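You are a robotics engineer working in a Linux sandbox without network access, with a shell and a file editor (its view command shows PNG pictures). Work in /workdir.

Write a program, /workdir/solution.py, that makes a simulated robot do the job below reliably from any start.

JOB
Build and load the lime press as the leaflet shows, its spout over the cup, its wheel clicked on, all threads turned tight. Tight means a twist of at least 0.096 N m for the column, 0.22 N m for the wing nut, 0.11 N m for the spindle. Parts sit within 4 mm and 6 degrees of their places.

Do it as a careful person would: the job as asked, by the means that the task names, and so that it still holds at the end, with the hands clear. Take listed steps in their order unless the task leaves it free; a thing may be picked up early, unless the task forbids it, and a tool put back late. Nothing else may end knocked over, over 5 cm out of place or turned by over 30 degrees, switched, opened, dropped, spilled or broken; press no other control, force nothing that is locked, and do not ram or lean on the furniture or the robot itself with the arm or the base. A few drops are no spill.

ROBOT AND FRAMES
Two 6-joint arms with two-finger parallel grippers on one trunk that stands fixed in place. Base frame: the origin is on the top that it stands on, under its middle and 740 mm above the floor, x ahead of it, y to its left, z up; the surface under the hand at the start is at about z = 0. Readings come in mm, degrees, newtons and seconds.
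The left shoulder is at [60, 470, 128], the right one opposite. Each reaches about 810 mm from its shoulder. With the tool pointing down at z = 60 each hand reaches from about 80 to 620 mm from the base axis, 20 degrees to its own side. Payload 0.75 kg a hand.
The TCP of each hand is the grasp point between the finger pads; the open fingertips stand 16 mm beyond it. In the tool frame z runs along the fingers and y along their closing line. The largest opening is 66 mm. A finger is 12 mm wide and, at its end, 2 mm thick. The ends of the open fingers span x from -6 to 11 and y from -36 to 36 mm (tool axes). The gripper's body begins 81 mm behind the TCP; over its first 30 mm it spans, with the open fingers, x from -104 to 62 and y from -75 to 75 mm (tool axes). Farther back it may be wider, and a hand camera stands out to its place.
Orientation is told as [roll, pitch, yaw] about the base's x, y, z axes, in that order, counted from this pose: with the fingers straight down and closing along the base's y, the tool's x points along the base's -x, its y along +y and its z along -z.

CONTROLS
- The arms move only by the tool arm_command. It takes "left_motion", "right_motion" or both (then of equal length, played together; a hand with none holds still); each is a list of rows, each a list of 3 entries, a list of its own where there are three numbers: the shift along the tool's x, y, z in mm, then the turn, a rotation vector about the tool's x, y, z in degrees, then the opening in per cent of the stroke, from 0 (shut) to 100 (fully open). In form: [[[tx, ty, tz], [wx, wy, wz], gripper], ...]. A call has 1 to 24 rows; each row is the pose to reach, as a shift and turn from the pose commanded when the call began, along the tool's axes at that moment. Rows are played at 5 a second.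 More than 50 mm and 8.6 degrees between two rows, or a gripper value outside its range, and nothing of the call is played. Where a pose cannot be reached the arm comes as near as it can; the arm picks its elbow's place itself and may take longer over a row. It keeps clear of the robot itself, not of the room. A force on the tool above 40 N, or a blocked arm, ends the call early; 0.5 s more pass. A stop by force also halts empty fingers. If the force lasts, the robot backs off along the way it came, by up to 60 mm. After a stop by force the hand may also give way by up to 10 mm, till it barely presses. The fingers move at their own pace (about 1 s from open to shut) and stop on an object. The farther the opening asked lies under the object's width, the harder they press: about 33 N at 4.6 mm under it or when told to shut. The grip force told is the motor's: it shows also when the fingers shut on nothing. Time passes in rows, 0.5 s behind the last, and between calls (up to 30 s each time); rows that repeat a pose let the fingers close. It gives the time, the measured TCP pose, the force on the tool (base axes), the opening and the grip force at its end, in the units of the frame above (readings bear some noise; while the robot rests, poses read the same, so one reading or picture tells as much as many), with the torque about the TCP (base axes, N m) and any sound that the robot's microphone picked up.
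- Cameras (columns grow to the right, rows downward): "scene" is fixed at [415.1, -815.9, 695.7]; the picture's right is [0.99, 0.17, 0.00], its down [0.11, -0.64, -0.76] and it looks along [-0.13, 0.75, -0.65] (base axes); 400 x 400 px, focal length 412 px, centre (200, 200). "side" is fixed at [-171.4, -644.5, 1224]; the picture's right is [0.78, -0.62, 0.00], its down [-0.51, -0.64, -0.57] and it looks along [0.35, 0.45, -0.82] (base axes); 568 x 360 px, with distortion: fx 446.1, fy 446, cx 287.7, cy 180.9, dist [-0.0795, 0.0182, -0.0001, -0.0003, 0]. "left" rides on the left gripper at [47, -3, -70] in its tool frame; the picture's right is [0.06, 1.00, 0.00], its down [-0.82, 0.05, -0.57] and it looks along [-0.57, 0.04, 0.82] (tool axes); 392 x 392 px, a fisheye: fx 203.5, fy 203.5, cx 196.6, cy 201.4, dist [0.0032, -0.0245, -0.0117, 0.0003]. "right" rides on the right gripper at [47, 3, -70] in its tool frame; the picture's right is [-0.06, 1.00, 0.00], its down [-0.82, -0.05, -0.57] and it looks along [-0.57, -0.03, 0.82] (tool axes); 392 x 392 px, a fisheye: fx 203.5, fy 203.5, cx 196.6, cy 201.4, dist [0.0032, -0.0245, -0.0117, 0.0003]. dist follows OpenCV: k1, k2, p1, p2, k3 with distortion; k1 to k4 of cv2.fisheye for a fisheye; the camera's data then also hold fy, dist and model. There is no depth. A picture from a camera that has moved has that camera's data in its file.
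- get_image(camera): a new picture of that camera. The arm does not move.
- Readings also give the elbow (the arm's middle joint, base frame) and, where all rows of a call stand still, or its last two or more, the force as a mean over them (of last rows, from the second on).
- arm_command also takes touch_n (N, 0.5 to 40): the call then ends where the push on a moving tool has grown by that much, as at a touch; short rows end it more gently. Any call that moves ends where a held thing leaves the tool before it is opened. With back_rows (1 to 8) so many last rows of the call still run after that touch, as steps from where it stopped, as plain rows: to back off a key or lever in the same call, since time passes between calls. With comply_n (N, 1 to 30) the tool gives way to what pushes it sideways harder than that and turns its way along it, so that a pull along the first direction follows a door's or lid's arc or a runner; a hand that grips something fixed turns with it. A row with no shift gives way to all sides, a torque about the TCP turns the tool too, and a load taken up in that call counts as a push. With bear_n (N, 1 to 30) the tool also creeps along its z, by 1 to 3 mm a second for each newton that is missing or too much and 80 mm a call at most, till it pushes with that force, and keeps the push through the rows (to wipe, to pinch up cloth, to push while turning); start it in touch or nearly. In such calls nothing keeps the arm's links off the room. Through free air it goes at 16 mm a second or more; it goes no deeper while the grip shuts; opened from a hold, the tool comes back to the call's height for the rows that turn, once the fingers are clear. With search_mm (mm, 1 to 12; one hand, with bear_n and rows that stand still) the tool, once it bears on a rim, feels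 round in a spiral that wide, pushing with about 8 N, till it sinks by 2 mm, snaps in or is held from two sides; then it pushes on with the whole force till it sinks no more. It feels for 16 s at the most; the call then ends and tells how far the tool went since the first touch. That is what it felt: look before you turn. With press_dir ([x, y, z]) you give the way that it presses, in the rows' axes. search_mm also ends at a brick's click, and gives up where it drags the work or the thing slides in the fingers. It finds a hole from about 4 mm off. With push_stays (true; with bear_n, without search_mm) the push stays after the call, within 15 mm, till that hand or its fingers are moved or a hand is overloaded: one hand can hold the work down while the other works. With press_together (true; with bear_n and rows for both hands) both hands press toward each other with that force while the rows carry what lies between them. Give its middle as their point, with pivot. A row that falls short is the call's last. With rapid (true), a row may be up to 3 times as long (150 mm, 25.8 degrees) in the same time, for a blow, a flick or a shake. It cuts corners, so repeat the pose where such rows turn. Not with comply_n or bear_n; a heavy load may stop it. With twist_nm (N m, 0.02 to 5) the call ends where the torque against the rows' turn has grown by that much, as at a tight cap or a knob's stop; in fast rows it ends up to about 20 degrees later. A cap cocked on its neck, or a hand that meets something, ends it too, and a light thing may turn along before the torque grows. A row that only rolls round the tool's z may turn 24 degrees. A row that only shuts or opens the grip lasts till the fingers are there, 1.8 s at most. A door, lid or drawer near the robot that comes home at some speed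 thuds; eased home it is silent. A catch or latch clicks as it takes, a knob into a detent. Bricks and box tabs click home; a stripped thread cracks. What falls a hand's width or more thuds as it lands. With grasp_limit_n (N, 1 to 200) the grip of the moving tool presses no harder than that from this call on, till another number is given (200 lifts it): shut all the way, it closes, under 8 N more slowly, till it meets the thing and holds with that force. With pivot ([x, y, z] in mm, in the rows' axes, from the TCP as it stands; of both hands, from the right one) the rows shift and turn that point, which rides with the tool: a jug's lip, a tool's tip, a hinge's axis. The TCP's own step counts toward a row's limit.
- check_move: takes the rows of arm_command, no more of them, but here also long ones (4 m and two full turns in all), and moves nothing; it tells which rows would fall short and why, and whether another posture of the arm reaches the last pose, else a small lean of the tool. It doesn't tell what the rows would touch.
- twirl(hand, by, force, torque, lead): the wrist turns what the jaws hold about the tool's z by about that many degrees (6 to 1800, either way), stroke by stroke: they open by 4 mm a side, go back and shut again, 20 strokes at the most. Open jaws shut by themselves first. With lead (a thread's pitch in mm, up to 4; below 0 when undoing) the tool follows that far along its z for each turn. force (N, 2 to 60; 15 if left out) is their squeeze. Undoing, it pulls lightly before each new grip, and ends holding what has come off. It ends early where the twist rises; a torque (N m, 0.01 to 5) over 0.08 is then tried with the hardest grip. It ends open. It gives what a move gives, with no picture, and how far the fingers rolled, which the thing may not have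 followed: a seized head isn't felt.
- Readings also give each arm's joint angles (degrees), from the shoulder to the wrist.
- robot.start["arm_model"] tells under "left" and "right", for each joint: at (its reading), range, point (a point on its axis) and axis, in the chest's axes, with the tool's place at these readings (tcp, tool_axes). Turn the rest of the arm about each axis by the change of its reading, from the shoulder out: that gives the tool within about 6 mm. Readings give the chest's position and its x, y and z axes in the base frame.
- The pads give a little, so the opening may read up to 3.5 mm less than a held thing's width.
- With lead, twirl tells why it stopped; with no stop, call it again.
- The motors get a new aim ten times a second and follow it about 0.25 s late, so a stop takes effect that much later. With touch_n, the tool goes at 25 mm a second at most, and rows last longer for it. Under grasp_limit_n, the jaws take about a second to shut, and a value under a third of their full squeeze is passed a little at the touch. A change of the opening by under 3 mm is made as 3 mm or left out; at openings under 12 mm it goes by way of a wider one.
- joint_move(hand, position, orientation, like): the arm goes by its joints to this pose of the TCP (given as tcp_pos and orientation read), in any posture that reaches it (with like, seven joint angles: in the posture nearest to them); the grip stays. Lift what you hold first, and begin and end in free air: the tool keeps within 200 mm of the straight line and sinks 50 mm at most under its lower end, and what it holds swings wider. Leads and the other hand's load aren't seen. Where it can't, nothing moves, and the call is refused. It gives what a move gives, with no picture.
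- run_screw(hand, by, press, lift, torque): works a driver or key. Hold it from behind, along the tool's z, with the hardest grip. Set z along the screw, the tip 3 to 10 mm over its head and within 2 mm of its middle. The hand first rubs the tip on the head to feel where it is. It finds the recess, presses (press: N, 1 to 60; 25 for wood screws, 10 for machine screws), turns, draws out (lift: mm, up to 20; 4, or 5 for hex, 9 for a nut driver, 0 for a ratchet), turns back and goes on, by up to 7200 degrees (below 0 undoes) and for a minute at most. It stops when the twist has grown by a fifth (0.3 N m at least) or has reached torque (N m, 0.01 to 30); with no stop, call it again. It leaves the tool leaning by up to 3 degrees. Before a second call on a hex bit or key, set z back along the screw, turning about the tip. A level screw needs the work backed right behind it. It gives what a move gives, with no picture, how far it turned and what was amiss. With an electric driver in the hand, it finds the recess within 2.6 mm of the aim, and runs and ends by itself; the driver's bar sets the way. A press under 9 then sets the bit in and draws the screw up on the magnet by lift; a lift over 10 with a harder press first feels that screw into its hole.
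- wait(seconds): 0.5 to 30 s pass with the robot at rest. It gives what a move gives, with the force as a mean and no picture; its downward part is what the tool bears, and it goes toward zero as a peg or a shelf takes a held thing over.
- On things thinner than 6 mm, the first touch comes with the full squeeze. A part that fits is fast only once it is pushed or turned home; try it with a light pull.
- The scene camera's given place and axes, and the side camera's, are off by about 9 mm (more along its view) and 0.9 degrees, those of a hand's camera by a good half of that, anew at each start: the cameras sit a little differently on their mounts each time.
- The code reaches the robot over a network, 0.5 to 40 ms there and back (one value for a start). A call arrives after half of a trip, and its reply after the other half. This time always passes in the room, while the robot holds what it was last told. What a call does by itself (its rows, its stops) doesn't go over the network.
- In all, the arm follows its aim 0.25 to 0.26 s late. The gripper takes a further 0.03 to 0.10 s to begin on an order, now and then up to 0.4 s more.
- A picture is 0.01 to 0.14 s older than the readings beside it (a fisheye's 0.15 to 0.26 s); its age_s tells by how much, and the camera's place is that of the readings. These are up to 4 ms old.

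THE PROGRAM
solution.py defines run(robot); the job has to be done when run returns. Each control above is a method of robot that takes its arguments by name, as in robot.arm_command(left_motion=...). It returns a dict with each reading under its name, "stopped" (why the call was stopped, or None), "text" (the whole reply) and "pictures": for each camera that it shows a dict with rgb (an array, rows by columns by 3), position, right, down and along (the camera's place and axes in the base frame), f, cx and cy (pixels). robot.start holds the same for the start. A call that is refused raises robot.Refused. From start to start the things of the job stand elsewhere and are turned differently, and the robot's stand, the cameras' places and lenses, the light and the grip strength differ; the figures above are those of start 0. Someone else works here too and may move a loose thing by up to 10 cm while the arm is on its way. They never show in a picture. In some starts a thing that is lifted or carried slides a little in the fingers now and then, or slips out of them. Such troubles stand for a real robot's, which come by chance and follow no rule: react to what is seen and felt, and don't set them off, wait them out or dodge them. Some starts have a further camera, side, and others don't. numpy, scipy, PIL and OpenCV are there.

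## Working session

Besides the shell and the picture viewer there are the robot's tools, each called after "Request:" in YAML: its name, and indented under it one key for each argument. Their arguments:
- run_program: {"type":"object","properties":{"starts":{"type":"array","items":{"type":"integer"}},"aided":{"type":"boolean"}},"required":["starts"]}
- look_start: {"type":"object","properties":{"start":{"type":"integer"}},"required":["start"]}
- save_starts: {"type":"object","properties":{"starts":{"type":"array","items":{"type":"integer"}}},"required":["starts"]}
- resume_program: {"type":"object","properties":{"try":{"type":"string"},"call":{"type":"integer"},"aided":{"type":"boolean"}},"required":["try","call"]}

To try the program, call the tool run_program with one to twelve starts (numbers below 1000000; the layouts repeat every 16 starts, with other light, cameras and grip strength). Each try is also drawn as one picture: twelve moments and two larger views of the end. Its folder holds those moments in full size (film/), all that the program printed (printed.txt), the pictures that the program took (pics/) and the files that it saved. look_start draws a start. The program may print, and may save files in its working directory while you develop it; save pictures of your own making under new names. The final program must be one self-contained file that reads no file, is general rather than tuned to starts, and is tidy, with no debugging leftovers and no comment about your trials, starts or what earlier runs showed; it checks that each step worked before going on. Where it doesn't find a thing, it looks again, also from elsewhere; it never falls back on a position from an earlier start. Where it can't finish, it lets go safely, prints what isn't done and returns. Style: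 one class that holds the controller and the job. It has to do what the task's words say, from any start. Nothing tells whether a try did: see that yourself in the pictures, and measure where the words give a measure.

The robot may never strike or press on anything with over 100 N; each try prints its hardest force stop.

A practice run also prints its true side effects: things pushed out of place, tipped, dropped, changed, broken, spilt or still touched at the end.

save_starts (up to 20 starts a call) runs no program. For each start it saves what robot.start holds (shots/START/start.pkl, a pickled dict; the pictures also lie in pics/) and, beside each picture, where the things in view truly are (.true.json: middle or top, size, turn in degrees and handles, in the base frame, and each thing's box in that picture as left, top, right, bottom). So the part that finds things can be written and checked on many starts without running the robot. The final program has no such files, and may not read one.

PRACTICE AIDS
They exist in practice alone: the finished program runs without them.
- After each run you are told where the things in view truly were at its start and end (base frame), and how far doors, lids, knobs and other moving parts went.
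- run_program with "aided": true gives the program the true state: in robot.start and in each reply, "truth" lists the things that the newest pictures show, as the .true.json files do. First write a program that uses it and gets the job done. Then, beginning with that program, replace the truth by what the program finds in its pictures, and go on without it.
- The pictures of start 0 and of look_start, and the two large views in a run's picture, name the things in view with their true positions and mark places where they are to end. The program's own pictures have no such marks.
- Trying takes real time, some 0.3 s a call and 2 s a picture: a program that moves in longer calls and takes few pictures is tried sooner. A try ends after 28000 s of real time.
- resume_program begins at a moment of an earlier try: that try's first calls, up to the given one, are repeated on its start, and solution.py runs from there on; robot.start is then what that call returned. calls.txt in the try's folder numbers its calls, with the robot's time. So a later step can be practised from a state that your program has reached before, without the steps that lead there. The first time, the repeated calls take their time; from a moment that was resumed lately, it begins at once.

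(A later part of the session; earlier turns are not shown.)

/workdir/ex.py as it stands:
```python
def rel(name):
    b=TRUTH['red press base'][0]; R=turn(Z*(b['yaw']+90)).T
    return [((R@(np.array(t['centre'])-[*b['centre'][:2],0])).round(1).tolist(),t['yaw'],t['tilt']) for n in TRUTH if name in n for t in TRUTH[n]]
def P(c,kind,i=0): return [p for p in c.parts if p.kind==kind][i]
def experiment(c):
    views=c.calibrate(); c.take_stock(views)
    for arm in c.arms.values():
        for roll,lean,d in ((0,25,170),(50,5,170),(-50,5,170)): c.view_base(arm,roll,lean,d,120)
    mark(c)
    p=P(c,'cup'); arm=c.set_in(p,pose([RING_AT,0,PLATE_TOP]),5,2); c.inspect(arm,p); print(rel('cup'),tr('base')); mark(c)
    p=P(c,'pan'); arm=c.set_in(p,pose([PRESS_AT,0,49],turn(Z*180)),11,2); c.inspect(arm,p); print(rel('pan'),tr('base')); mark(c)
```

```bash
cd /workdir && wc -l src/*.py ex.py && cat build.sh && cat src/a_geom.py
```

```text
  147 src/a_geom.py
  237 src/b_vision.py
  148 src/c_parts.py
  222 src/d_search.py
  192 src/m_motion.py
  110 src/n_sight.py
   37 src/o_stock.py
  195 src/p_hand.py
   89 src/q_set.py
   48 src/x_dbg.py
   11 ex.py
 1436 total
#!/bin/bash
# build.sh [experiment file [try call]]
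cd /workdir; if [ -n "$1" ]; then cat src/[a-w]_*.py src/x_dbg.py $1 > solution.py; else cat src/[a-w]_*.py src/z_*.py > solution.py; fi
if [ -n "$2" ]; then python3 -c "
import pickle,base64
print('STATE=(%d,%r)'%($3,base64.b64encode(pickle.load(open('runs/$2/states.pkl','rb'))[$3])))" >> solution.py; fi
python3 -m py_compile solution.py
"""Builds and loads the lime press with two arms, guided by the hand cameras."""
import itertools
from types import SimpleNamespace as Data

import cv2
import numpy as np
from scipy.spatial import ConvexHull

HANDS = ("left", "right")
OPEN = 66.0
DEBUG = True
X, Y, Z = np.eye(3)


# ---------------------------------------------------------------- poses (4 x 4, mm, degrees)

def unit(v):
    v = np.asarray(v, float)
    return v / (np.linalg.norm(v, axis=-1, keepdims=True) + 1e-12)


def norm(v):
    return float(np.linalg.norm(v))


def turn(vector):
    return cv2.Rodrigues(np.radians(np.asarray(vector, float)))[0]


def turn_vector(rotation):
    return np.degrees(cv2.Rodrigues(np.ascontiguousarray(rotation))[0].ravel())


def turn_onto(a, b):
    """The shortest turn that takes direction a to direction b."""
    axis = np.cross(a, b)
    return turn(unit(axis) * np.degrees(np.arctan2(norm(axis), np.dot(a, b))))


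def angle(a, b):
    return float(np.degrees(np.arctan2(norm(np.cross(a, b)), np.dot(a, b))))


def heading(v):
    return float(np.degrees(np.arctan2(v[1], v[0])))


def wrap(degrees, period=360):
    return (degrees + period / 2) % period - period / 2


def pose(position=(0, 0, 0), rotation=np.eye(3)):
    result = np.eye(4)
    result[:3, :3], result[:3, 3] = rotation, position
    return result


def inverse(frame):
    return pose(-frame[:3, :3].T @ frame[:3, 3], frame[:3, :3].T)


def place(frame, points):
    return np.asarray(points, float) @ frame[:3, :3].T + frame[:3, 3]


def moved(frame, shift):
    return pose(frame[:3, 3] + shift, frame[:3, :3])


def nudged(frame, step):
    """The frame shifted by step[:3] and turned about its origin by step[3:], in outer axes."""
    return pose(frame[:3, 3] + step[:3], turn(step[3:]) @ frame[:3, :3])


def difference(frame, other):
    """The step that nudges other onto frame."""
    return np.r_[frame[:3, 3] - other[:3, 3], turn_vector(frame[:3, :3] @ other[:3, :3].T)]


def swung(frame, centre, vector):
    rotation = turn(vector)
    return pose(centre + rotation @ (frame[:3, 3] - centre), rotation @ frame[:3, :3])


DOWN = np.diag([-1.0, 1.0, -1.0])


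def tool_axes(yaw, lean=0.0):
    """Fingers down and closing level; a positive lean points them forward, away from the camera."""
    return turn(Z * yaw) @ turn(-Y * lean) @ DOWN


# ---------------------------------------------------------------- the arms

UPPER_ARM, FOREARM, HAND_LENGTH = np.array([60.0, 0.0, 300.0]), 300.3, 199.8
WRIST_TO_TOOL = np.array([[0.0, 0.0, 1.0], [0.0, 1.0, 0.0], [-1.0, 0.0, 0.0]])
JOINT_PLAY = np.array([0.27, 0.55, 0.52, 0.2, 0.22, 0.36])
JOINT_LIMITS = np.array([[-170, -98, 24, -120, 18, -168], [170, 66, 172, 120, 121, 168]])


def arm_frames(shoulder, q):
    """Elbow, wrist, joint axes and tool pose for six joint angles (counted as on the right arm)."""
    waist = turn(Z * q[0])
    upper = waist @ turn(Y * q[1])
    fore = upper @ turn(Y * (q[2] - 90))
    rolled = fore @ turn(X * q[3])
    hand = rolled @ turn(Y * q[4])
    elbow = shoulder + upper @ UPPER_ARM
    wrist = elbow + fore[:, 0] * FOREARM
    axes = np.array([Z, waist[:, 1], waist[:, 1], fore[:, 0], rolled[:, 1], hand[:, 0]])
    return elbow, wrist, axes, pose(wrist + hand[:, 0] * HAND_LENGTH, hand @ turn(X * q[5]) @ WRIST_TO_TOOL)


def forward(shoulder, q):
    return arm_frames(shoulder, q)[3]


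def joints_for(shoulder, tool):
    """Joint angles for a tool pose; beyond the reach the arm comes out straight."""
    wrist = tool[:3, 3] - HAND_LENGTH * tool[:3, 2] - shoulder
    upper, bend = norm(UPPER_ARM), np.degrees(np.arctan2(UPPER_ARM[0], UPPER_ARM[2]))
    span = np.clip(norm(wrist), 20, upper + FOREARM - 1e-6)
    at_shoulder = np.degrees(np.arccos((upper ** 2 + span ** 2 - FOREARM ** 2) / (2 * upper * span)))
    at_elbow = np.degrees(np.arccos((upper ** 2 + FOREARM ** 2 - span ** 2) / (2 * upper * FOREARM)))
    q = [heading(wrist), angle(wrist, Z) - at_shoulder - bend, 180 - at_elbow + bend]
    m = (turn(Z * q[0]) @ turn(Y * (q[1] + q[2] - 90))).T @ tool[:3, :3] @ WRIST_TO_TOOL.T
    hand = [np.arctan2(m[1, 0], -m[2, 0]), np.arccos(np.clip(m[0, 0], -1, 1)), np.arctan2(m[0, 1], m[0, 2])]
    return np.r_[q, np.degrees(hand)]


def reach_to_spare(shoulder, tool):
    """How far a pose is from the end of the arm's reach (mm) or of a joint's range (degrees)."""
    q = joints_for(shoulder, tool)
    stretch = 603 - norm(tool[:3, 3] - HAND_LENGTH * tool[:3, 2] - shoulder)
    return min(stretch, np.delete(q - JOINT_LIMITS[0], 2).min(), (JOINT_LIMITS[1] - q).min())


def sag(shoulder, q):
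    """How far the command has to lead each joint to carry the arm's own weight."""
    elbow, wrist, axes, tool = arm_frames(shoulder, q)
    hand = place(tool, [-10, 0, -110])

    def lever(joint, pivot, mass):
        return axes[joint] @ np.cross(mass - pivot, -Z) / 300

    return -np.array([0, 0.2 * lever(1, shoulder, elbow) + 0.42 * lever(1, shoulder, hand),
                      0.52 * lever(2, elbow, hand), lever(3, wrist, hand), 0.75 * lever(4, wrist, hand), 0])
```

```bash
cd /workdir && cat src/b_vision.py src/c_parts.py
```

```text
# ---------------------------------------------------------------- solids and their outlines

def circle(radius, z, centre=(0, 0), count=40):
    a = np.linspace(0, 2 * np.pi, count, endpoint=False)
    return np.c_[centre[0] + radius * np.cos(a), centre[1] + radius * np.sin(a), np.full(count, float(z))]


def solid(*corners):
    corners = np.vstack(corners).astype(float)
    faces = np.unique(np.round(ConvexHull(corners).equations, 5), axis=0)
    return Data(corners=corners, centre=corners.mean(0), faces=faces, low=corners.min(0), high=corners.max(0))


def cylinder(radius, low, high, centre=(0, 0)):
    count = 40 if radius > 12 else 24
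    radius *= 1 + 3.3 / count ** 2
    return solid(circle(radius, low, centre, count), circle(radius, high, centre, count))


def box(xs, ys, zs):
    return solid(list(itertools.product(xs, ys, zs)))


def hull(corners, eye):
    """Those corners that make the outline of a convex solid, in order."""
    rays = unit(corners - eye)
    mean = unit(rays.mean(0))
    for _ in range(20):
        worst = np.argmin(rays @ mean)
        if rays[worst] @ mean > 0.05:
            break
        mean = unit(mean + 0.2 * rays[worst])
    local = rays @ turn_onto(Z, mean + 1e-6 * X)
    flat = local[:, :2] / np.maximum(local[:, 2:], 0.01)
    return corners[cv2.convexHull(flat.astype(np.float32), returnPoints=False).ravel()]


def line_edges(chain, inside, eye, closed=True, spacing=0.011):
    """Samples along a chain of points, each as (point, point further on, point on the inner side)."""
    chain = np.vstack([chain, chain[:1]]) if closed else np.asarray(chain, float)
    run = np.r_[0, np.cumsum(np.linalg.norm(np.diff(unit(chain - eye), axis=0), axis=1) + 1e-9)]
    count = max(3, int(run[-1] / spacing))
    at = (np.arange(count) + 0.5) * run[-1] / count
    piece = np.searchsorted(run, at) - 1
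    along = chain[piece + 1] - chain[piece]
    points = chain[piece] + along * ((at - run[piece]) / (run[piece + 1] - run[piece]))[:, None]
    return np.stack([points, points + 0.3 * unit(along), points + 0.3 * unit(inside - points)], 1)


def hidden(points, eye, body):
    """Whether the solid lies between the eye and each point."""
    start = body.faces[:, :3] @ eye + body.faces[:, 3] + 0.15
    slope = (points - eye) @ body.faces[:, :3].T
    cross = -start / np.where(np.abs(slope) < 1e-9, 1e-9, slope)
    enter = np.where(slope < 0, cross, 0).max(1)
    leave = np.where(slope >= 0, cross, 1).min(1)
    return enter < leave


def outline(form, eye, spacing=0.011):
    """The visible edges of a shape: the outlines of its solids, its upper rims and the floor of its hollow."""
    pieces = []
    for body in form.solids:
        edges = line_edges(hull(body.corners, eye), body.centre, eye, spacing=spacing)
        for other in form.solids:
            if other is not body:
                edges = edges[~hidden(edges[:, 0], eye, other)]
        pieces.append(edges)
    for rim in form.rims:
        if eye[2] - rim[0, 2] > 0.15 * norm(eye - rim.mean(0)):
            edges = line_edges(rim, rim.mean(0), eye, spacing=spacing)
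            for body in form.solids:
                edges = edges[~hidden(edges[:, 0] + Z * 0.1, eye, body)]
            on_outline = np.linalg.norm(edges[:, None, 0] - np.vstack(pieces)[:, 0], axis=2).min(1, initial=99.0)
            pieces.append(edges[on_outline > 0.55 * spacing * norm(eye - rim.mean(0))])
    if form.hollow and eye[2] > form.hollow[2] + 10:
        radius, floor, top = form.hollow
        edges = line_edges(circle(radius, floor), Z * floor, eye, spacing=spacing)
        at_top = edges[:, 0] + (eye - edges[:, 0]) * (top - floor) / (eye[2] - floor)
        pieces.append(edges[np.hypot(*at_top[:, :2].T) < radius - 1.5])
    return np.vstack(pieces)


# ---------------------------------------------------------------- pictures

def to_pixels(lens, points):
    """Pixels of points given in the axes of a fisheye camera."""
    off_axis = np.hypot(points[..., 0], points[..., 1]) + 1e-9
    theta = np.minimum(np.arctan2(off_axis, points[..., 2]), 1.35)
    k, t = lens.dist, theta * theta
    scale = lens.f * theta * (1 + t * (k[0] + t * (k[1] + t * (k[2] + t * k[3])))) / off_axis
    return points[..., :2] * scale[..., None] + lens.centre


def pixel_rays(lens, pixels):
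    flat = (np.asarray(pixels, float) - lens.centre) / lens.f
    radius = np.linalg.norm(flat, axis=-1, keepdims=True) + 1e-9
    k, grid = lens.dist, np.linspace(0, 1.35, 200)
    t = grid * grid
    theta = np.interp(radius, grid * (1 + t * (k[0] + t * (k[1] + t * (k[2] + t * k[3])))), grid)
    return np.concatenate([flat / radius * np.sin(theta), np.cos(theta)], -1)


def project(view, points):
    return to_pixels(view.lens, (points - view.camera[:3, 3]) @ view.camera[:3, :3])


def sample(image, pixels, outside=0):
    flat = np.ascontiguousarray(pixels.reshape(-1, 2), np.float32)
    padded = np.zeros((-(-len(flat) // 1024) * 1024 or 1024, 2), np.float32)
    padded[:len(flat)] = flat
    values = cv2.remap(image, padded.reshape(-1, 1024, 2), None, cv2.INTER_LINEAR, borderValue=outside)
    return values.reshape(-1, *image.shape[2:])[:len(flat)].reshape(*pixels.shape[:-1], *image.shape[2:])


def paint(mask, lens, seen_at, solids):
    """Marks where solids appear, given their frame in the camera's axes."""
    for body in solids:
        corners = place(seen_at, body.corners)
        if corners[:, 2].max() > 5:
            rim = line_edges(hull(corners, np.zeros(3)), corners.mean(0), np.zeros(3), spacing=0.03)[:, 0]
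            cv2.fillPoly(mask, [np.round(to_pixels(lens, rim) * 8).astype(np.int32)], 1, shift=3)
    return mask


def grown(mask, pixels):
    return cv2.dilate(mask, cv2.getStructuringElement(cv2.MORPH_ELLIPSE, (2 * pixels + 1,) * 2))


def edge_hits(lens, image, blocked, edges, reach):
    """Looks across each edge sample for the picture's edge: place, outward normal and weight.

    In an image of one channel only a fall from the inside outward counts.
    """
    pixels = to_pixels(lens, edges)
    at, along = pixels[:, 0], unit(pixels[:, 1] - pixels[:, 0])
    normal = along[:, ::-1] * [1, -1]
    normal *= np.where(((pixels[:, 2] - at) * normal).sum(1) > 0, -1, 1)[:, None]
    steps = np.arange(-np.ceil(2 * reach) - 2, np.ceil(2 * reach) + 2.1) / 2
    line = at[:, None] + steps[:, None] * normal[:, None]
    profile = sum(sample(image, line + side * along[:, None]) for side in (-1, 0, 1)) / 3
    fall = profile[:, :-2] - profile[:, 2:]
    fall = np.linalg.norm(fall, axis=2) if fall.ndim == 3 else fall
    steps, rows = steps[1:-1], np.arange(len(at))
    peak = (fall[:, 1:-1] >= fall[:, :-2]) & (fall[:, 1:-1] >= fall[:, 2:])
    best = np.argmax(fall[:, 1:-1] * peak * np.exp(-0.7 * (steps[1:-1] / reach) ** 2), 1) + 1
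    left, top, right = fall[rows, best - 1], fall[rows, best], fall[rows, best + 1]
    offset = steps[best] + 0.25 * np.clip((right - left) / (2 * top - left - right + 1e-6), -2, 2)
    found = at + normal * offset[:, None]
    seen = (sample(blocked, at, 1) == 0)
    weight = np.clip(top - 0.3, 0, 1) * peak[rows, best - 1] * seen * (sample(blocked, found, 1) == 0)
    return found, normal, weight, seen


def fit(sights, frames_of, information, reaches, start=None):
    """Finds the parameters that lay model edges on picture edges, under a prior around zero.

    Each sight has lens, image, blocked and edges(eye); frames_of(x) gives the model's frame in
    the camera's axes for each of them.
    """
    x = np.zeros(len(information)) if start is None else start.copy()
    posterior, support, count = information, 0.0, 0
    for reach in reaches:
        frames = frames_of(x)
        shifted = [frames_of(x + 0.01 * axis) for axis in np.eye(len(x))]
        slopes, gaps, weights, seen = [], [], [], []
        for index, (sight, frame) in enumerate(zip(sights, frames)):
            edges = sight.edges(inverse(frame)[:3, 3])
            found, normal, weight, shown = edge_hits(sight.lens, sight.image, sight.blocked, place(frame, edges), reach)
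            points = np.array([place(each[index], edges[:, 0]) for each in [frames] + shifted])
            gap = ((to_pixels(sight.lens, points) - found) * normal).sum(2)
            slopes.append((gap[1:] - gap[0]).T * 100)
            gaps.append(gap[0]), weights.append(weight), seen.append(shown)
        slope, gap, weight, seen = np.vstack(slopes), np.hstack(gaps), np.hstack(weights), np.hstack(seen)
        step, noise = np.zeros(len(x)), max(0.9, reach / 2.5)
        for scale in np.geomspace(reach, max(0.45, reach / 6), 6):
            trust = weight / (1 + ((gap + slope @ step) / scale) ** 2) ** 1.5 / noise ** 2
            posterior = information + slope.T @ (slope * trust[:, None])
            step = -np.linalg.solve(posterior, slope.T @ (gap * trust) + information @ x)
        x = x + step
        count = int(seen.sum())
        support = float((np.minimum(2 * weight, 1) * (np.abs(gap + slope @ step) < 0.8)).sum() / max(count, 1))
    return Data(x=x, information=posterior, support=support, count=count)


def colour_image(rgb):
    return 6 * np.log(cv2.GaussianBlur(rgb.astype(np.float32), (0, 0), 0.7) + 40)


def edge_field(image):
    """Strength and direction of the edges in an image, the direction as a doubled angle."""
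    across, down = (cv2.Sobel(image, -1, *order, scale=0.125) for order in ((1, 0), (0, 1)))
    field = np.dstack([(across ** 2 - down ** 2).sum(2), (2 * across * down).sum(2)])
    strength = np.linalg.norm(field, axis=2, keepdims=True) + 1e-6
    return cv2.GaussianBlur(field / strength * np.clip(np.sqrt(strength) - 0.15, 0, 0.8), (0, 0), 0.8)


def red_image(rgb):
    r, g, b = cv2.split(cv2.GaussianBlur(rgb.astype(np.float32), (0, 0), 0.7))
    return 9 * (r - 2 * g + b) / (cv2.GaussianBlur(r, (0, 0), 4) + 80)


def dark_image(rgb):
    return -colour_image(rgb.max(2))


FINGER_OUTLINE = np.array([[21, 25.7, -45.8], [8.85, 0.2, 14.2], [-1, 0.1, 14.2], [-23.7, 6.1, -49.8]])


def finger_edges(width):
    pieces = []
    for side in (-1, 1):
        corners = (FINGER_OUTLINE + Y * width / 2) * [1, side, 1]
        inside = np.array([4, side * (width / 2 + 3), -8])
        for first, low, high, count in ((0, 0.25, 0.95, 12), (1, 0.15, 0.85, 4), (2, 0.04, 0.7, 12)):
            along = corners[first + 1] - corners[first]
            points = corners[first] + np.linspace(low, high, count)[:, None] * along
            pieces.append(np.stack([points, points + 0.3 * unit(along), points + 0.3 * unit(inside - points)], 1))
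    return np.vstack(pieces)


def gripper_mask(lens, mount, width, size):
    """Where the gripper itself, or the rim of the lens, fills a hand camera's picture."""
    mask = np.ones(size, np.uint8)
    cv2.circle(mask, tuple(np.round(lens.centre).astype(int).tolist()), int(1.1 * lens.f), 0, -1)
    mask[int(lens.centre[1] + 0.58 * lens.f):] = 1
    mask[:2] = mask[:, :2] = mask[:, -2:] = 1
    for side in (-1, 1):
        corners = (FINGER_OUTLINE + Y * width / 2) * [1, side, 1]
        rim = np.vstack([np.linspace(a, b, 8) for a, b in zip(corners, corners[1:])])
        rim = to_pixels(lens, place(inverse(mount), rim))
        far = lens.centre[0] + side * size[1]
        rim = np.vstack([[[far, rim[2, 1] - 12], rim[2] + [side * 25, -8]], rim[2:], [[far, size[0] * 2]]])
        cv2.fillPoly(mask, [np.round(rim).astype(np.int32)], 1)
    return mask


# ---------------------------------------------------------------- the parts (origin under the middle)

def shape(*solids, rims=(), hollow=None, cue=None, mark=None, period=0, lies=None):
    """hollow: radius, floor and top of a well. cue: the material that shows on the solid mark (or on all).

    period: the turn about z after which it looks the same, 0 if round. lies: its tilts when on its side.
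    """
    height = max(body.high[2] for body in solids)
    return Data(solids=solids, rims=rims, hollow=hollow, cue=cue, marks=[mark] if mark else solids, period=period,
                lies=lies, height=height, middle=Z * height / 2)


def wing(side):
    rim = ((7.5, 1), (13.3, 3.2), (19.5, 11.5), (18.6, 17.8), (15.2, 20.6), (10.5, 18), (7.3, 10))
    return solid([[side * x, y, z] for x, z in rim for y in (-1.6, 1.6)])


PLATE_TOP, RING_AT, PRESS_AT, STUD_SPAN, STUD_TOP = 21.3, -45.3, 22.7, 70.0, 34.5
PEDESTAL = cylinder(30, PLATE_TOP, 60, (PRESS_AT, 0))
STUDS = [cylinder(3.8, PLATE_TOP, STUD_TOP, (PRESS_AT, side * STUD_SPAN)) for side in (1, -1)]
PLATE = solid(box((-77, 77), (-99.6, 99.6), (12, 17.6)).corners, box((-73.3, 73.3), (-95.9, 95.9), (18, PLATE_TOP)).corners)
BASE = shape(box((-78, 78), (-100, 100), (0, PLATE_TOP)), PEDESTAL, cylinder(27, PLATE_TOP, 25, (RING_AT, 0)), *STUDS)
LEAFLET = shape(solid([[x, y, z] for x, z in ((182, 0), (332, 260), (420, 0), (420, 260)) for y in (-215, 210)]))
BLOCK_HOLE = np.array([101.0, -60.0, 41.0])
BLOCK = shape(box((-19.4, 19.4), (-19.4, 19.4), (-31, 0)),
              rims=[circle(6.3, 0), circle(27.4, 0, count=4) @ turn(Z * 45)])
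TRAY = shape(box((-135, 135), (-120, 120), (0, 10)), solid(BLOCK.solids[0].corners + BLOCK_HOLE),
             *(box((8, 52), (y - 4, y + 4), (10, 22)) for y in (-45, 45)),
             *(cylinder(4, 10, 25, (x, 88)) for x in (-95, -35)), cue="tray")
TABLE = box((-900, 900), (-900, 900), (-50, 0))
COLUMN_PLACES = np.array([[100.0, 85.0, 10.0], [100.0, 25.0, 10.0]])
BOARD = shape(box((-135, 135), (-120, 120), (0, 10)), cue="white")

SHAPES = {
    "cup": shape(cylinder(21.9, 0, 36), rims=[circle(21.9, 36), circle(18.9, 36)], cue="blue", mark=cylinder(21, 20, 36)),
    "pan": shape(cylinder(42, 0, 27), box((38, 60), (-6.3, 6.3), (11, 19.5)), rims=[circle(41.5, 27)],
                 hollow=(40.6, 12.5, 27), cue="grey", period=360),
    "disc": shape(cylinder(25.3, 1.5, 8), rims=[circle(4.6, 8)], cue="black"),
    "basket": shape(cylinder(29.2, 0, 62), rims=[circle(28.8, 62)], hollow=(27.6, 0, 62), cue="grey",
                    mark=cylinder(29, 45, 62)),
    "lime": shape(cylinder(22.6, 0, 12), rims=[circle(20.7, 12)], cue="green"),
    "plunger": shape(cylinder(25.3, 0.5, 10), cylinder(8.7, 10, 56), rims=[circle(8.7, 56)], cue="wood",
                     mark=cylinder(25, 6, 14)),
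    "column": shape(cylinder(9.6, 0, 140), cylinder(3.9, 140, 167), rims=[circle(9.6, 140)], cue="steel",
                    mark=cylinder(9.6, 136, 144)),
    "crossbar": shape(box((-88, 88), (-15, 15), (0, 12)), cylinder(11.9, 12, 18), cue="red", period=180,
                      rims=[circle(6.7, 18), *(circle(4.4, 12, (x, 0)) for x in (-STUD_SPAN, STUD_SPAN))]),
    "washer": shape(cylinder(11, 0, 3), rims=[circle(4.85, 3)], cue="steel"),
    "nut": shape(cylinder(7.8, 0, 9.6), wing(1), wing(-1), cue="brass", period=180, lies=90),
    "spindle": shape(cylinder(5.8, 0, 50), cylinder(14, 50, 66), cylinder(5.6, 66, 78), cue="steel", lies=81),
    "wheel": shape(solid(circle(28, 0), circle(28, 18), circle(26, 20)), cue="black"),
}


PAD = np.array([3.0, 0.0, 16.5])
ANY_SPIN, LEANS, STEEP_LEANS = range(0, 360, 15), (0, 10, -10, 20, -20, 30, -30, 38, 46), (48, 56, 64, 75, 90, -48, -56, -64)


def grips(point, width, depth, squeeze=200, spins=ANY_SPIN, leans=LEANS, gap=16):
    """Tool poses in a part's axes that hold it at a point, with the fingertips reaching depth beyond it."""
    return [Data(tool=pose(point - axes @ (PAD - Z * depth), axes), point=point, lean=lean, width=width, squeeze=squeeze,
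                 opening=min(OPEN, width + gap))
            for spin in spins for lean in leans for axes in [tool_axes(spin, lean)]]


GRIPS = {
    "cup": grips(Z * 27, 43.8, 11, squeeze=9),
    "pan": [grip for at in range(50, 320, 20)
            for grip in grips(turn(Z * at) @ [41.2, 0, 22], 1.6, 6, spins=(at + 90, at - 90), leans=LEANS[:7], gap=20)],
    "disc": grips(Z * 5.5, 50.6, 4, gap=12, leans=LEANS[:6]),
    "basket": grips(Z * 50, 58.4, 11, squeeze=20),
    "lime": grips(Z * 9, 45.2, 4, squeeze=5, leans=LEANS[:5]),
    "plunger": grips(Z * 49, 17.4, 8),
    "column": grips(Z * 126, 19.2, 13, leans=LEANS + STEEP_LEANS[:5]),
    "crossbar": grips(Z * 6.5, 30, 6, spins=(0, 180)),
    "washer": grips(Z * 1.5, 22, 3.5),
    "nut": (grips(Z * 5.5, 15.6, 4, spins=(0, 180))
            + grips(Z * 13, 39, 4.5, spins=(90, 270), leans=LEANS + STEEP_LEANS, gap=12)),
    "spindle": grips(Z * 58, 28, 8, leans=LEANS + STEEP_LEANS),
    "wheel": grips(Z * 12, 56, 9),
}


def base_edges(eye):
    """The edges at which the base's red falls off: round the plate, at the ring and at the studs."""
    plate = line_edges(hull(PLATE.corners, eye), PLATE.centre, eye, spacing=0.018)
    pieces = [plate[(np.abs(plate[:, 0, 0]) < 68) | (np.abs(plate[:, 0, 1]) < 90)]]
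    out = circle(1, 0)
    along, near = np.cross(Z, out), out @ (eye - X * RING_AT) > 25
    for radius, side in ((23.4, -1), (27.3, 1)):
        points = X * RING_AT + out * radius + Z * (PLATE_TOP + 3.7 * (near == (side < 0)))[:, None]
        pieces.append(np.stack([points, points + 0.3 * along, points + 0.3 * side * out], 1))
    for stud in STUDS:
        edges = line_edges(hull(stud.corners, eye), stud.centre, eye)
        pieces.append(np.stack([edges[:, 0], edges[:, 1], 2 * edges[:, 0] - edges[:, 2]], 1))
    edges = np.vstack(pieces)
    return edges[~hidden(edges[:, 0], eye, PEDESTAL)]


# ---------------------------------------------------------------- room that the hand needs

def lattice(xs, ys, zs, spacing=16):
    axes = [np.linspace(low, high, int((high - low) / spacing) + 2) for low, high in (xs, ys, zs)]
    points = np.array(list(itertools.product(*axes)))
    return points[((points == points.min(0)) | (points == points.max(0))).any(1)]


HAND_POINTS = np.vstack([lattice((-42, 24), (-76, 76), (-110, -76)), lattice((-104, -42), (-24, 24), (-145, -84)),
                         lattice((30, 62), (-12, 12), (-96, -70)), lattice((-30, 30), (-30, 30), (-200, -125), 25)])
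FINGER_POINTS = np.vstack([lattice((back, front), (0, thick), (z, z + 0.01), 10)[::2] for z, back, front, thick in (
    (16.5, -1, 9, 2), (8, -4, 10, 4), (0, -7, 11, 7), (-12, -14, 12, 11), (-25, -22, 14, 14), (-40, -31, 17, 17),
    (-56, -40, 20, 19))])


def finger_points(width):
    right = FINGER_POINTS + Y * width / 2
    return np.vstack([right, right * [1, -1, 1]])


def surface_points(solids):
    points = []
    for body in solids:
        corners = body.corners[::max(1, len(body.corners) // 20)]
        for edge in ConvexHull(corners).simplices[:, :2]:
            a, b = corners[edge]
            points.append(np.linspace(a, b, int(norm(a - b) / 14) + 2))
    return np.unique(np.round(np.vstack(points), 1), axis=0)


def distance_to(obstacles, points):
    """The least distance of the points from any of these (frame, solids), at most 60 mm."""
    least = 60.0
    for frame, solids in obstacles:
        local = (points - frame[:3, 3]) @ frame[:3, :3]
        for body in solids:
            near = local[((local > body.low - least) & (local < body.high + least)).all(1)]
            if len(near):
                least = min(least, (near @ body.faces[:, :3].T + body.faces[:, 3]).max(1).min())
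            if least < 0:
                return least
    return least


def distance_to_link(points, a, b):
    along = np.clip((points - a) @ (b - a) / norm(b - a) ** 2, 0, 1)
    return np.linalg.norm(points - a - along[:, None] * (b - a), axis=1).min()
```

```bash
cd /workdir && cat src/d_search.py src/m_motion.py
```

```text
# ---------------------------------------------------------------- finding parts in pictures

def ramp(values, low, high):
    return np.clip((values - low) / (high - low), 0, 1)


def white_of(views):
    """The colour of a white-grey surface in a camera's pictures, from its least warm bright pixels."""
    colours = np.log(np.vstack([view.rgb[view.blocked == 0] for view in views]) + 4.0)
    level = np.percentile(colours[:, 1], 75)
    colours = colours[(colours[:, 1] > np.median(colours[:, 1])) & (colours.max(1) < np.log(250))]
    warmth = colours[:, 0] - colours[:, 2]
    white = np.median(colours[warmth <= np.percentile(warmth, 8)], 0)
    return np.clip(white - white[1], [-0.08, 0, -0.2], [0.13, 0, 0.05]) + level


def cue_images(rgb, white):
    """How much each pixel looks like each material."""
    logs = np.log(cv2.GaussianBlur(rgb.astype(np.float32), (0, 0), 0.6) + 4) - white.astype(np.float32)
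    light = logs[..., 1]
    red, blue = logs[..., 0] - light, logs[..., 2] - light
    neutral = ramp(red - blue, 0.4, 0.24) * ramp(blue - red, 0.4, 0.25)
    brown = ramp(red - blue, 0.3, 0.45) * ramp(red + blue, 0.25, 0.15) * ramp(red, 0.05, 0.15)
    return dict(blue=ramp(blue - red, 0.2, 0.45), green=ramp(red, 0.06, -0.03) * ramp(blue, -0.2, -0.45),
                red=ramp(red + blue, 0.2, 0.45), brass=ramp(blue + 0.3 * red, -0.38, -0.6) * ramp(red, -0.02, 0.05),
                black=neutral * ramp(light, -0.55, -0.9), steel=neutral * ramp(light, -1.5, -1.1),
                grey=neutral * ramp(light, -0.05, -0.3) * ramp(light, -1.5, -1.1),
                white=neutral * ramp(light, -0.4, -0.15), wood=brown * ramp(light, 0.0, -0.2) * ramp(red + blue, -0.04, -0.1),
                tray=brown * ramp(red + blue, -0.09, -0.04) * ramp(light, -0.05, -0.25))


GRID_STEP = 2.0
GRID = np.stack(np.meshgrid(np.arange(40, 640, GRID_STEP), np.arange(-600, 600, GRID_STEP), indexing="ij"), -1)


def plan_view(views, cue, height, window=np.s_[:]):
    """A cue on a level plane, as all views together show it, and how well each place is seen."""
    points = np.dstack([GRID[window], np.full(GRID[window].shape[:2], float(height))])
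    total, seen = 0.0, 0.0
    for view in views:
        pixels, ray = project(view, points), view.camera[:3, 3] - points
        distance = np.linalg.norm(ray, axis=2)
        weight = (sample(view.blocked, pixels, 1) == 0) * ramp(ray[..., 2] / distance, 0.4, 1) ** 2 * (300 / distance) ** 2
        total, seen = total + weight * sample(view.cues[cue], pixels), seen + weight
    return (total / (seen + 1e-3)).astype(np.float32), seen


def clear_sight(points, eye, obstacles):
    """Whether each point can be seen from the eye past these (frame, solids)."""
    clear = np.ones(len(points), bool)
    for frame, solids in obstacles:
        local, start = (points - frame[:3, 3]) @ frame[:3, :3], (eye - frame[:3, 3]) @ frame[:3, :3]
        low, high = np.minimum(local.min(0, initial=1e4), start), np.maximum(local.max(0, initial=-1e4), start)
        for body in solids:
            if (body.high > low).all() and (body.low < high).all():
                clear &= ~hidden(local + 2 * unit(start - local), start, body)
    return clear


def fit_part(form, guess, views, doubt, reaches, wobble=0.12, hiding=()):
    """Lays a shape on its edges in the views. doubt: how far the guess may be off (shift and turn)."""
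    middle = place(guess, form.middle)
    hiding = [(inverse(guess) @ frame, solids) for frame, solids in hiding]

    def frame_of(x):
        return moved(swung(guess, middle, x[3:6]), x[:3])

    def frames_of(x):
        frame = frame_of(x)
        return [pose(rotation=turn([*x[6 + 2 * index:][:2], 0])) @ inverse(view.camera) @ frame
                for index, view in enumerate(views)]

    def edges(eye):
        found = outline(form, eye)
        clear = clear_sight(found[:, 0], eye, hiding)
        return found[clear] if clear.any() else found

    sights = [Data(lens=view.lens, image=view.image, blocked=view.blocked, edges=edges) for view in views]
    information = np.eye(6 + 2 * len(views)) / (wobble if len(views) > 1 else 0.01) ** 2
    information[:6, :6] = np.diag(np.asarray(doubt, float) ** -2) if np.ndim(doubt) == 1 else np.linalg.inv(doubt)
    result = fit(sights, frames_of, information, reaches)
    result.frame, result.doubt = frame_of(result.x), np.linalg.inv(result.information)[:6, :6]
    return result


def best_shifts(form, guesses, views, span, hiding=(), count=3):
    """The frames near the guesses at which a shape's outline meets most edges; span is the range in x, y, z."""
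    axes = [np.arange(-(half // 1.5), half // 1.5 + 1) * 1.5 for half in span]
    shifts = np.array(list(itertools.product(*axes)))
    scores = np.zeros((len(guesses), len(shifts)))
    for view in views:
        eye, field = view.camera[:3, 3], edge_field(view.image) * (view.blocked == 0)[..., None]
        for guess, score in zip(guesses, scores):
            edges = place(guess, outline(form, place(inverse(guess), eye), spacing=0.016))
            edges = edges[clear_sight(edges[:, 0], eye, hiding)]
            along = unit(project(view, edges[:, 1]) - project(view, edges[:, 0]))
            direction = np.c_[along[:, 1] ** 2 - along[:, 0] ** 2, -2 * along[:, 0] * along[:, 1]]
            met = sample(field, project(view, edges[:, 0] + shifts[:, None])) * direction
            score += met.sum((1, 2)) / (len(edges) + 20)
    found = []
    for _ in range(count):
        guess, shift = np.unravel_index(scores.argmax(), scores.shape)
        found.append(moved(guesses[guess], shifts[shift]))
        scores[guess, np.linalg.norm(shifts - shifts[shift], axis=1) < 3.5] = -np.inf
    return found


def refit(form, guesses, views, span, tilt, hiding=(), wobble=0.12):
    """The best fit of a shape near any of the guesses; tilt is how far these may be turned out of level."""
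    doubt = (2, 2, min(2.0, span[2] + 0.5), tilt, tilt, 6)
    fits = [fit_part(form, frame, views, doubt, (4, 2.5, 2) if tilt < 2 else (6, 4, 2.5, 2), wobble, hiding)
            for frame in best_shifts(form, guesses, views, span, hiding, 3 if len(guesses) == 1 else 6)]
    return max(fits, key=lambda result: result.support)


def rest_near(form, frame, views, hiding=(), span=9):
    """The pose in which a loose part rests, found anew round an earlier estimate."""
    middle, axis = place(frame, form.middle), frame[:3, 2]
    if abs(axis[2]) < 0.6:
        rolls = (-16, 0, 16) if form.period else (0,)
        guesses = [swung(swung(frame, middle, axis * roll), middle, Z * yaw) for roll in rolls for yaw in range(0, 360, 15)]
        rough = best_shifts(form, guesses, views, (4.5, 4.5, 3), hiding, 4)
        return refit(form, rough + [frame], views, (span, span, 4.5), 6, hiding)
    if form.height > 100:
        return refit(form, [pose(middle - form.middle)], views, (span + 4, span + 4, 1.5), 0.4, hiding)
    level = pose(middle - form.middle, turn(Z * heading(frame[:3, 0])))
    result = refit(form, [frame, level], views, (span, span, 6), 6, hiding)
    if form.period == 360:
        guesses = [result.frame @ pose(rotation=turn(Z * yaw)) for yaw in range(0, 360, 6)]
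        result = refit(form, guesses, views, (1.5, 1.5, 1.5), 3, hiding)
    return result


def colour_match(form, frame, views):
    """How much of a shape's own material the views show inside its outline."""
    values = []
    for view in views:
        inside = paint(np.zeros_like(view.blocked), view.lens, inverse(view.camera) @ frame, form.marks)
        values.append(view.cues[form.cue][(inside > 0) & (view.blocked == 0)])
    values = np.hstack(values)
    return float(values.mean()) if len(values) else 0.0


def find_patch(views, cue, height, closing, free=lambda point: True):
    """The frame of the largest oblong of a material, with x along its long side."""
    window = np.s_[::2, ::2]
    patch = (plan_view(views, cue, height, window)[0] > 0.45).astype(np.uint8)
    patch = cv2.morphologyEx(patch, cv2.MORPH_OPEN, np.ones((3, 3), np.uint8))
    patch = cv2.morphologyEx(patch, cv2.MORPH_CLOSE, np.ones((closing, closing), np.uint8))
    patch = cv2.morphologyEx(patch, cv2.MORPH_OPEN, np.ones((11, 11), np.uint8))
    count, labels = cv2.connectedComponents(patch)
    patches = [GRID[window][labels == label] for label in range(1, count)]
    patches = [points for points in patches if len(points) > 1000 and free(np.r_[points.mean(0), height])]
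    if not patches:
        return None
    points = max(patches, key=len)
    centre, size, yaw = cv2.minAreaRect(points.astype(np.float32))
    return pose([*centre, 0], turn(Z * (yaw + 90 * (size[0] < size[1]))))


def resting(form, tilt):
    """The shape on a floor at height 0, its middle over the origin; when tilted its top points along x."""
    axes = turn(Y * tilt) @ turn(Z * 90 * (tilt % 180 > 0))
    low = min((body.corners @ axes[2]).min() for body in form.solids)
    return pose(-axes @ form.middle * [1, 1, 0] - Z * low, axes)


def likely_places(form, views, tilts):
    """Poses at which the shape's material stands out from its surroundings, as (contrast, frame)."""
    found, floor = [], 20 if form.height < 5 else 5
    for tilt in tilts:
        rest = resting(form, tilt)
        marks = [place(rest, body.corners) for body in (form.solids if tilt else form.marks)]
        plan, seen = plan_view(views, form.cue, floor + np.vstack(marks)[:, 2].mean() + 2)
        period = 360 if tilt % 180 else form.period
        yaws = np.arange(0, period, 15) if period else [0]
        half = int(np.abs(np.vstack(marks)[:, :2]).max() / GRID_STEP) + 8
        scores = []
        for yaw in yaws:
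            inside = np.zeros((2 * half + 1,) * 2, np.uint8)
            for mark in marks:
                cells = (mark @ turn(Z * yaw).T)[:, 1::-1] / GRID_STEP + half
                cv2.fillConvexPoly(inside, cv2.convexHull(np.round(cells * 4).astype(np.int32)), 1, shift=2)
            around = grown(inside, 5) - grown(inside, 1)
            scores.append(cv2.filter2D(plan, -1, inside / inside.sum() - around / around.sum(), borderType=cv2.BORDER_REPLICATE))
        score = np.max(scores, 0) * (seen > 0.15)
        for _ in range(14):
            cell = np.unravel_index(score.argmax(), score.shape)
            if score[cell] > 0.1:
                yaw = yaws[np.argmax([each[cell] for each in scores])]
                found.append((score[cell], pose([*GRID[cell], floor], turn(Z * yaw)) @ rest))
            cv2.circle(score, (int(cell[1]), int(cell[0])), int(0.6 * half), 0, -1)
    return sorted(found, key=lambda entry: -entry[0])


def best_views(form, frame, views, count):
    """Those views that show most of a shape, and largest."""
    def worth(view):
        points = place(frame, np.vstack([body.corners for body in form.marks]))
        free = (sample(view.blocked, project(view, points), 1) == 0).mean()
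        return free ** 2 / norm(points.mean(0) - view.camera[:3, 3]) if free > 0.4 else 0
    return [view for view in sorted(views, key=worth, reverse=True)[:count] if worth(view) > 0]


def sightings(form, views, tilts, free, known):
    """Likely poses of a shape at free places, the best match first; known things are left out of the views."""
    masked = []
    for view in views:
        cover = np.zeros_like(view.blocked)
        for frame, solids in known:
            paint(cover, view.lens, inverse(view.camera) @ frame, solids)
        masked.append(Data(**{**vars(view), "blocked": view.blocked | grown(cover, 2)}))
    found = []
    places = [entry for entry in likely_places(form, masked, tilts) if free(place(entry[1], form.middle))]
    for contrast, frame in places[:8]:
        showing = best_views(form, frame, masked, 3)
        if showing:
            result = refit(form, [frame], showing, (9, 9, 7.5), 2 if form.height > 100 else 7, wobble=0.25)
            found.append(Data(frame=result.frame, match=contrast + 1.5 * result.support, contrast=contrast, support=result.support))
    return sorted(found, key=lambda entry: -entry.match)


class Trouble(Exception):
    """A step has not come out as it should."""


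ARM_DOUBT = np.array([1.2, 0.7, 0.7, 2, 2, 2, 4, 4, 5, 0.5, 0.5, 0.5])
POSTURE_DOUBT = 0.1
STOCK = ("crossbar", "column", "column", "cup", "lime", "lime", "plunger", "wheel", "disc", "pan", "basket", "nut", "nut",
         "washer", "washer", "spindle")


class LimePress:
    def __init__(self, robot):
        self.robot = robot
        self.reply = robot.start
        self.arms = {}
        for index, hand in enumerate(HANDS):
            picture = robot.start["pictures"][hand]
            left, _, right = np.linalg.svd(np.array([picture[key] for key in ("right", "down", "along")]).T)
            self.arms[hand] = Data(
                name=hand, side=1 - 2 * index, errors=slice(12 * index, 12 * index + 12),
                shoulder=np.round(robot.start["chest position"]) + robot.start["arm_model"][hand]["point"][1],
                lens=Data(f=picture["f"], centre=np.array([picture["cx"], picture["cy"]]), dist=picture["dist"]),
                mount=inverse(self.read_pose(hand)) @ pose(picture["position"], left @ right),
                play=np.zeros(6), white=None, local=np.zeros(6), opening=OPEN, load=None, hold=None, grip=None)
        self.errors = np.zeros(27)
        self.doubt = np.diag(np.r_[ARM_DOUBT, ARM_DOUBT, 15, 15, 4] ** 2)
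        self.base_guess = self.busy = None
        self.boards, self.parts = {}, []

    # ------------------------------------------------------------ where the arms are

    def read_pose(self, hand):
        roll, pitch, yaw = self.reply[hand + "_orientation"]
        return pose(self.reply[hand + "_tcp_pos"], turn(Z * yaw) @ turn(Y * pitch) @ turn(X * roll) @ DOWN)

    def read_joints(self, arm):
        return joints_for(arm.shoulder, self.read_pose(arm.name))

    def offsets(self, arm):
        return self.errors[arm.errors][:6] + arm.local

    def joints(self, arm):
        return self.read_joints(arm) + self.offsets(arm)

    def tool(self, arm):
        return forward(arm.shoulder, self.joints(arm))

    def width(self, arm):
        return self.reply[arm.name + "_grip_width"]

    def base(self, errors=None):
        x, y, yaw = (self.errors if errors is None else errors)[24:]
        return nudged(self.base_guess, np.array([x, y, 0, 0, 0, yaw]))

    # ------------------------------------------------------------ moving

    def send(self, arm, rows, **options):
        rows = [[row[:3, 3].tolist(), turn_vector(row[:3, :3]).tolist(), arm.opening / OPEN * 100] for row in rows]
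        self.reply = self.robot.arm_command(**{arm.name + "_motion": rows}, **options)
        return not self.reply["stopped"] and "out of reach" not in self.reply["text"]

    def run_joints(self, arm, track, contact=False, **options):
        """Follows joint angles, leading each joint by its sag and by the play that friction causes."""
        last, play = self.read_joints(arm), arm.play
        aims = [forward(arm.shoulder, last + sag(arm.shoulder, last) + play)]
        limit = 3 if options.get("rapid") else 1
        for q in np.array(track) - self.offsets(arm):
            play = play + (np.sign(q - last) * JOINT_PLAY - play) * ramp(np.abs(q - last), 0.015, 0.045)
            last, aim = q, q + sag(arm.shoulder, q) + play
            before = aims[-1]
            step = difference(forward(arm.shoulder, aim), before)
            count = int(max(norm(step[:3]) / 49, norm(step[3:]) / 8.4) / limit) + 1
            aims += [nudged(before, step * (index + 1) / count) for index in range(count)]
        for first in range(0, len(aims) - 1, 24):
            arrived = self.send(arm, [inverse(aims[first]) @ row for row in aims[first + 1:first + 25]], **options)
            if not arrived:
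                break
        now = self.read_joints(arm)
        lead = aim - now - sag(arm.shoulder, now)
        if not arrived:
            arm.play = -sag(arm.shoulder, now) if self.reply["stopped"] else np.zeros(6)
        else:
            arm.play = lead if contact else np.clip(lead, -1.15 * JOINT_PLAY, 1.15 * JOINT_PLAY)
        return arrived

    def paced(self, arm, joints_at, pace, ease=True):
        """Rows along a way, none longer than pace, the last ones shorter."""
        samples = [forward(arm.shoulder, joints_at(part)) for part in np.linspace(0, 1, 9)]
        steps = np.array([difference(b, a) for a, b in zip(samples, samples[1:])])
        count = 8 * max(np.linalg.norm(steps[:, :3], axis=1).max() / pace,
                        np.linalg.norm(steps[:, 3:], axis=1).max() / min(15.0, pace / 3))
        parts = list(np.linspace(0, 1, int(count) + 2)[1:])
        if ease:
            parts[-1:] = [1 - 0.4 / len(parts), 1 - 0.12 / len(parts), 1]
        return [joints_at(part) for part in parts]

    def slide(self, arm, goal, pace=20.0, **options):
        """Moves the tool on a straight line."""
        start = self.tool(arm)
        step = difference(goal, start)
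        track = self.paced(arm, lambda part: joints_for(arm.shoulder, nudged(start, step * part)), pace)
        return self.run_joints(arm, track, **options)

    def grip(self, arm, width, **options):
        arm.opening = float(np.clip(width, 0, OPEN))
        self.send(arm, [np.eye(4)], **options)

    # ------------------------------------------------------------ finding a way

    def obstacles(self, without=()):
        found = [(part.frame, part.shape.solids) for part in [*self.boards.values(), *self.parts]
                 if part.frame is not None and not any(part is other for other in without)]
        if self.base_guess is not None:
            found += [(self.base(), BASE.solids + LEAFLET.solids)]
        return found

    def clearance(self, arm, q, obstacles, carried):
        """The room around the hand, the forearm and the carried points (tool axes) at these joint angles."""
        elbow, wrist, _, tool = arm_frames(arm.shoulder, q)
        points = place(tool, np.vstack([HAND_POINTS, carried]))
        forearm = np.linspace(wrist, elbow, 20) - Z * 32
        own = min(distance_to_link(points, arm.shoulder - Z * 128, arm.shoulder) - 62,
                  distance_to_link(points, arm.shoulder, elbow) - 45)
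        return min(distance_to(obstacles, np.vstack([points, forearm])), points[:, 2].min(), own + 15)

    def carried_points(self, arm):
        points = finger_points(self.width(arm))
        return np.vstack([points, place(arm.hold, surface_points(arm.load.shape.solids))]) if arm.load else points

    def travel(self, arm, goal, pace=48.0):
        """Takes the hand to a pose by the shortest of several arches that leaves room all round."""
        if self.busy not in (None, arm):
            other, self.busy = self.busy, None
            self.park(other)
        self.busy = arm
        obstacles, carried = self.obstacles([arm.load]), self.carried_points(arm)
        ends = self.joints(arm), joints_for(arm.shoulder, goal)
        frames = [forward(arm.shoulder, q) for q in ends]

        def raised(frame, height, pull):
            inward = unit((arm.shoulder - frame[:3, 3]) * [1, 1, 0])
            pull = min(pull, max(0.0, norm((arm.shoulder - frame[:3, 3])[:2]) - 280))
            frame = moved(frame, Z * max(0.0, height - frame[2, 3]) + inward * pull)
            for _ in range(20):
                if norm(frame[:3, 3] - HAND_LENGTH * frame[:3, 2] - arm.shoulder) < 597:
                    break
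                frame = moved(frame, inward * 8)
            return np.clip(joints_for(arm.shoulder, frame), *JOINT_LIMITS)

        def length(a, b):
            return max(norm(forward(arm.shoulder, a)[:3, 3] - forward(arm.shoulder, b)[:3, 3]),
                       2.5 * np.abs(a - b).max())

        wanted = [min(30.0, self.clearance(arm, q, obstacles, carried)) - 1.5 for q in ends]
        lowest = min(frame[2, 3] for frame in frames)
        routes = [list(ends)] + [[ends[0], *(raised(frame, height, pull) for frame in frames), ends[1]]
                                 for height in lowest + np.array([20, 50, 90, 130, 180, 240]) for pull in (0, 70, 160)]
        best, best_cost = None, np.inf
        for total, route in sorted(((sum(map(length, r, r[1:])), r) for r in routes), key=lambda entry: entry[0]):
            cost, gone = total, 0.0
            for a, b in zip(route, route[1:]):
                span = length(a, b)
                count = int(span / 14) + 1
                for part in (np.arange(count) + 0.5) / count:
                    if cost >= best_cost:
                        break
                    at = gone + part * span
                    need = min(30.0, wanted[0] + 0.15 * at, wanted[1] + 0.15 * (total - at))
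                    room = self.clearance(arm, a + part * (b - a), obstacles, carried)
                    cost += 0.5 * max(0.0, need - room) ** 2 + 3000 * (room < min(4.0, need))
                gone += span
            if cost < best_cost:
                best, best_cost = route, cost
        if best_cost > 3000:
            raise Trouble(f"the {arm.name} arm finds no free way")
        track = []
        for a, b in zip(best, best[1:]):
            if b is best[-1] or length(a, b) > 1:
                track += self.paced(arm, lambda part: a + part * (b - a), pace, ease=b is best[-1])
        return self.run_joints(arm, track, rapid=True)

    def facing(self, arm, azimuth, radius, height, lean=0.0, roll=0.0):
        """A pose given from the arm's shoulder, with the azimuth counted towards the other arm."""
        yaw = -arm.side * azimuth
        position = arm.shoulder * [1, 1, 0] + turn(Z * yaw) @ [radius, 0, height]
        return pose(position, tool_axes(yaw + roll, lean))

    def park(self, arm):
        self.travel(arm, self.facing(arm, 10, 270, 230))
        self.busy = None
```

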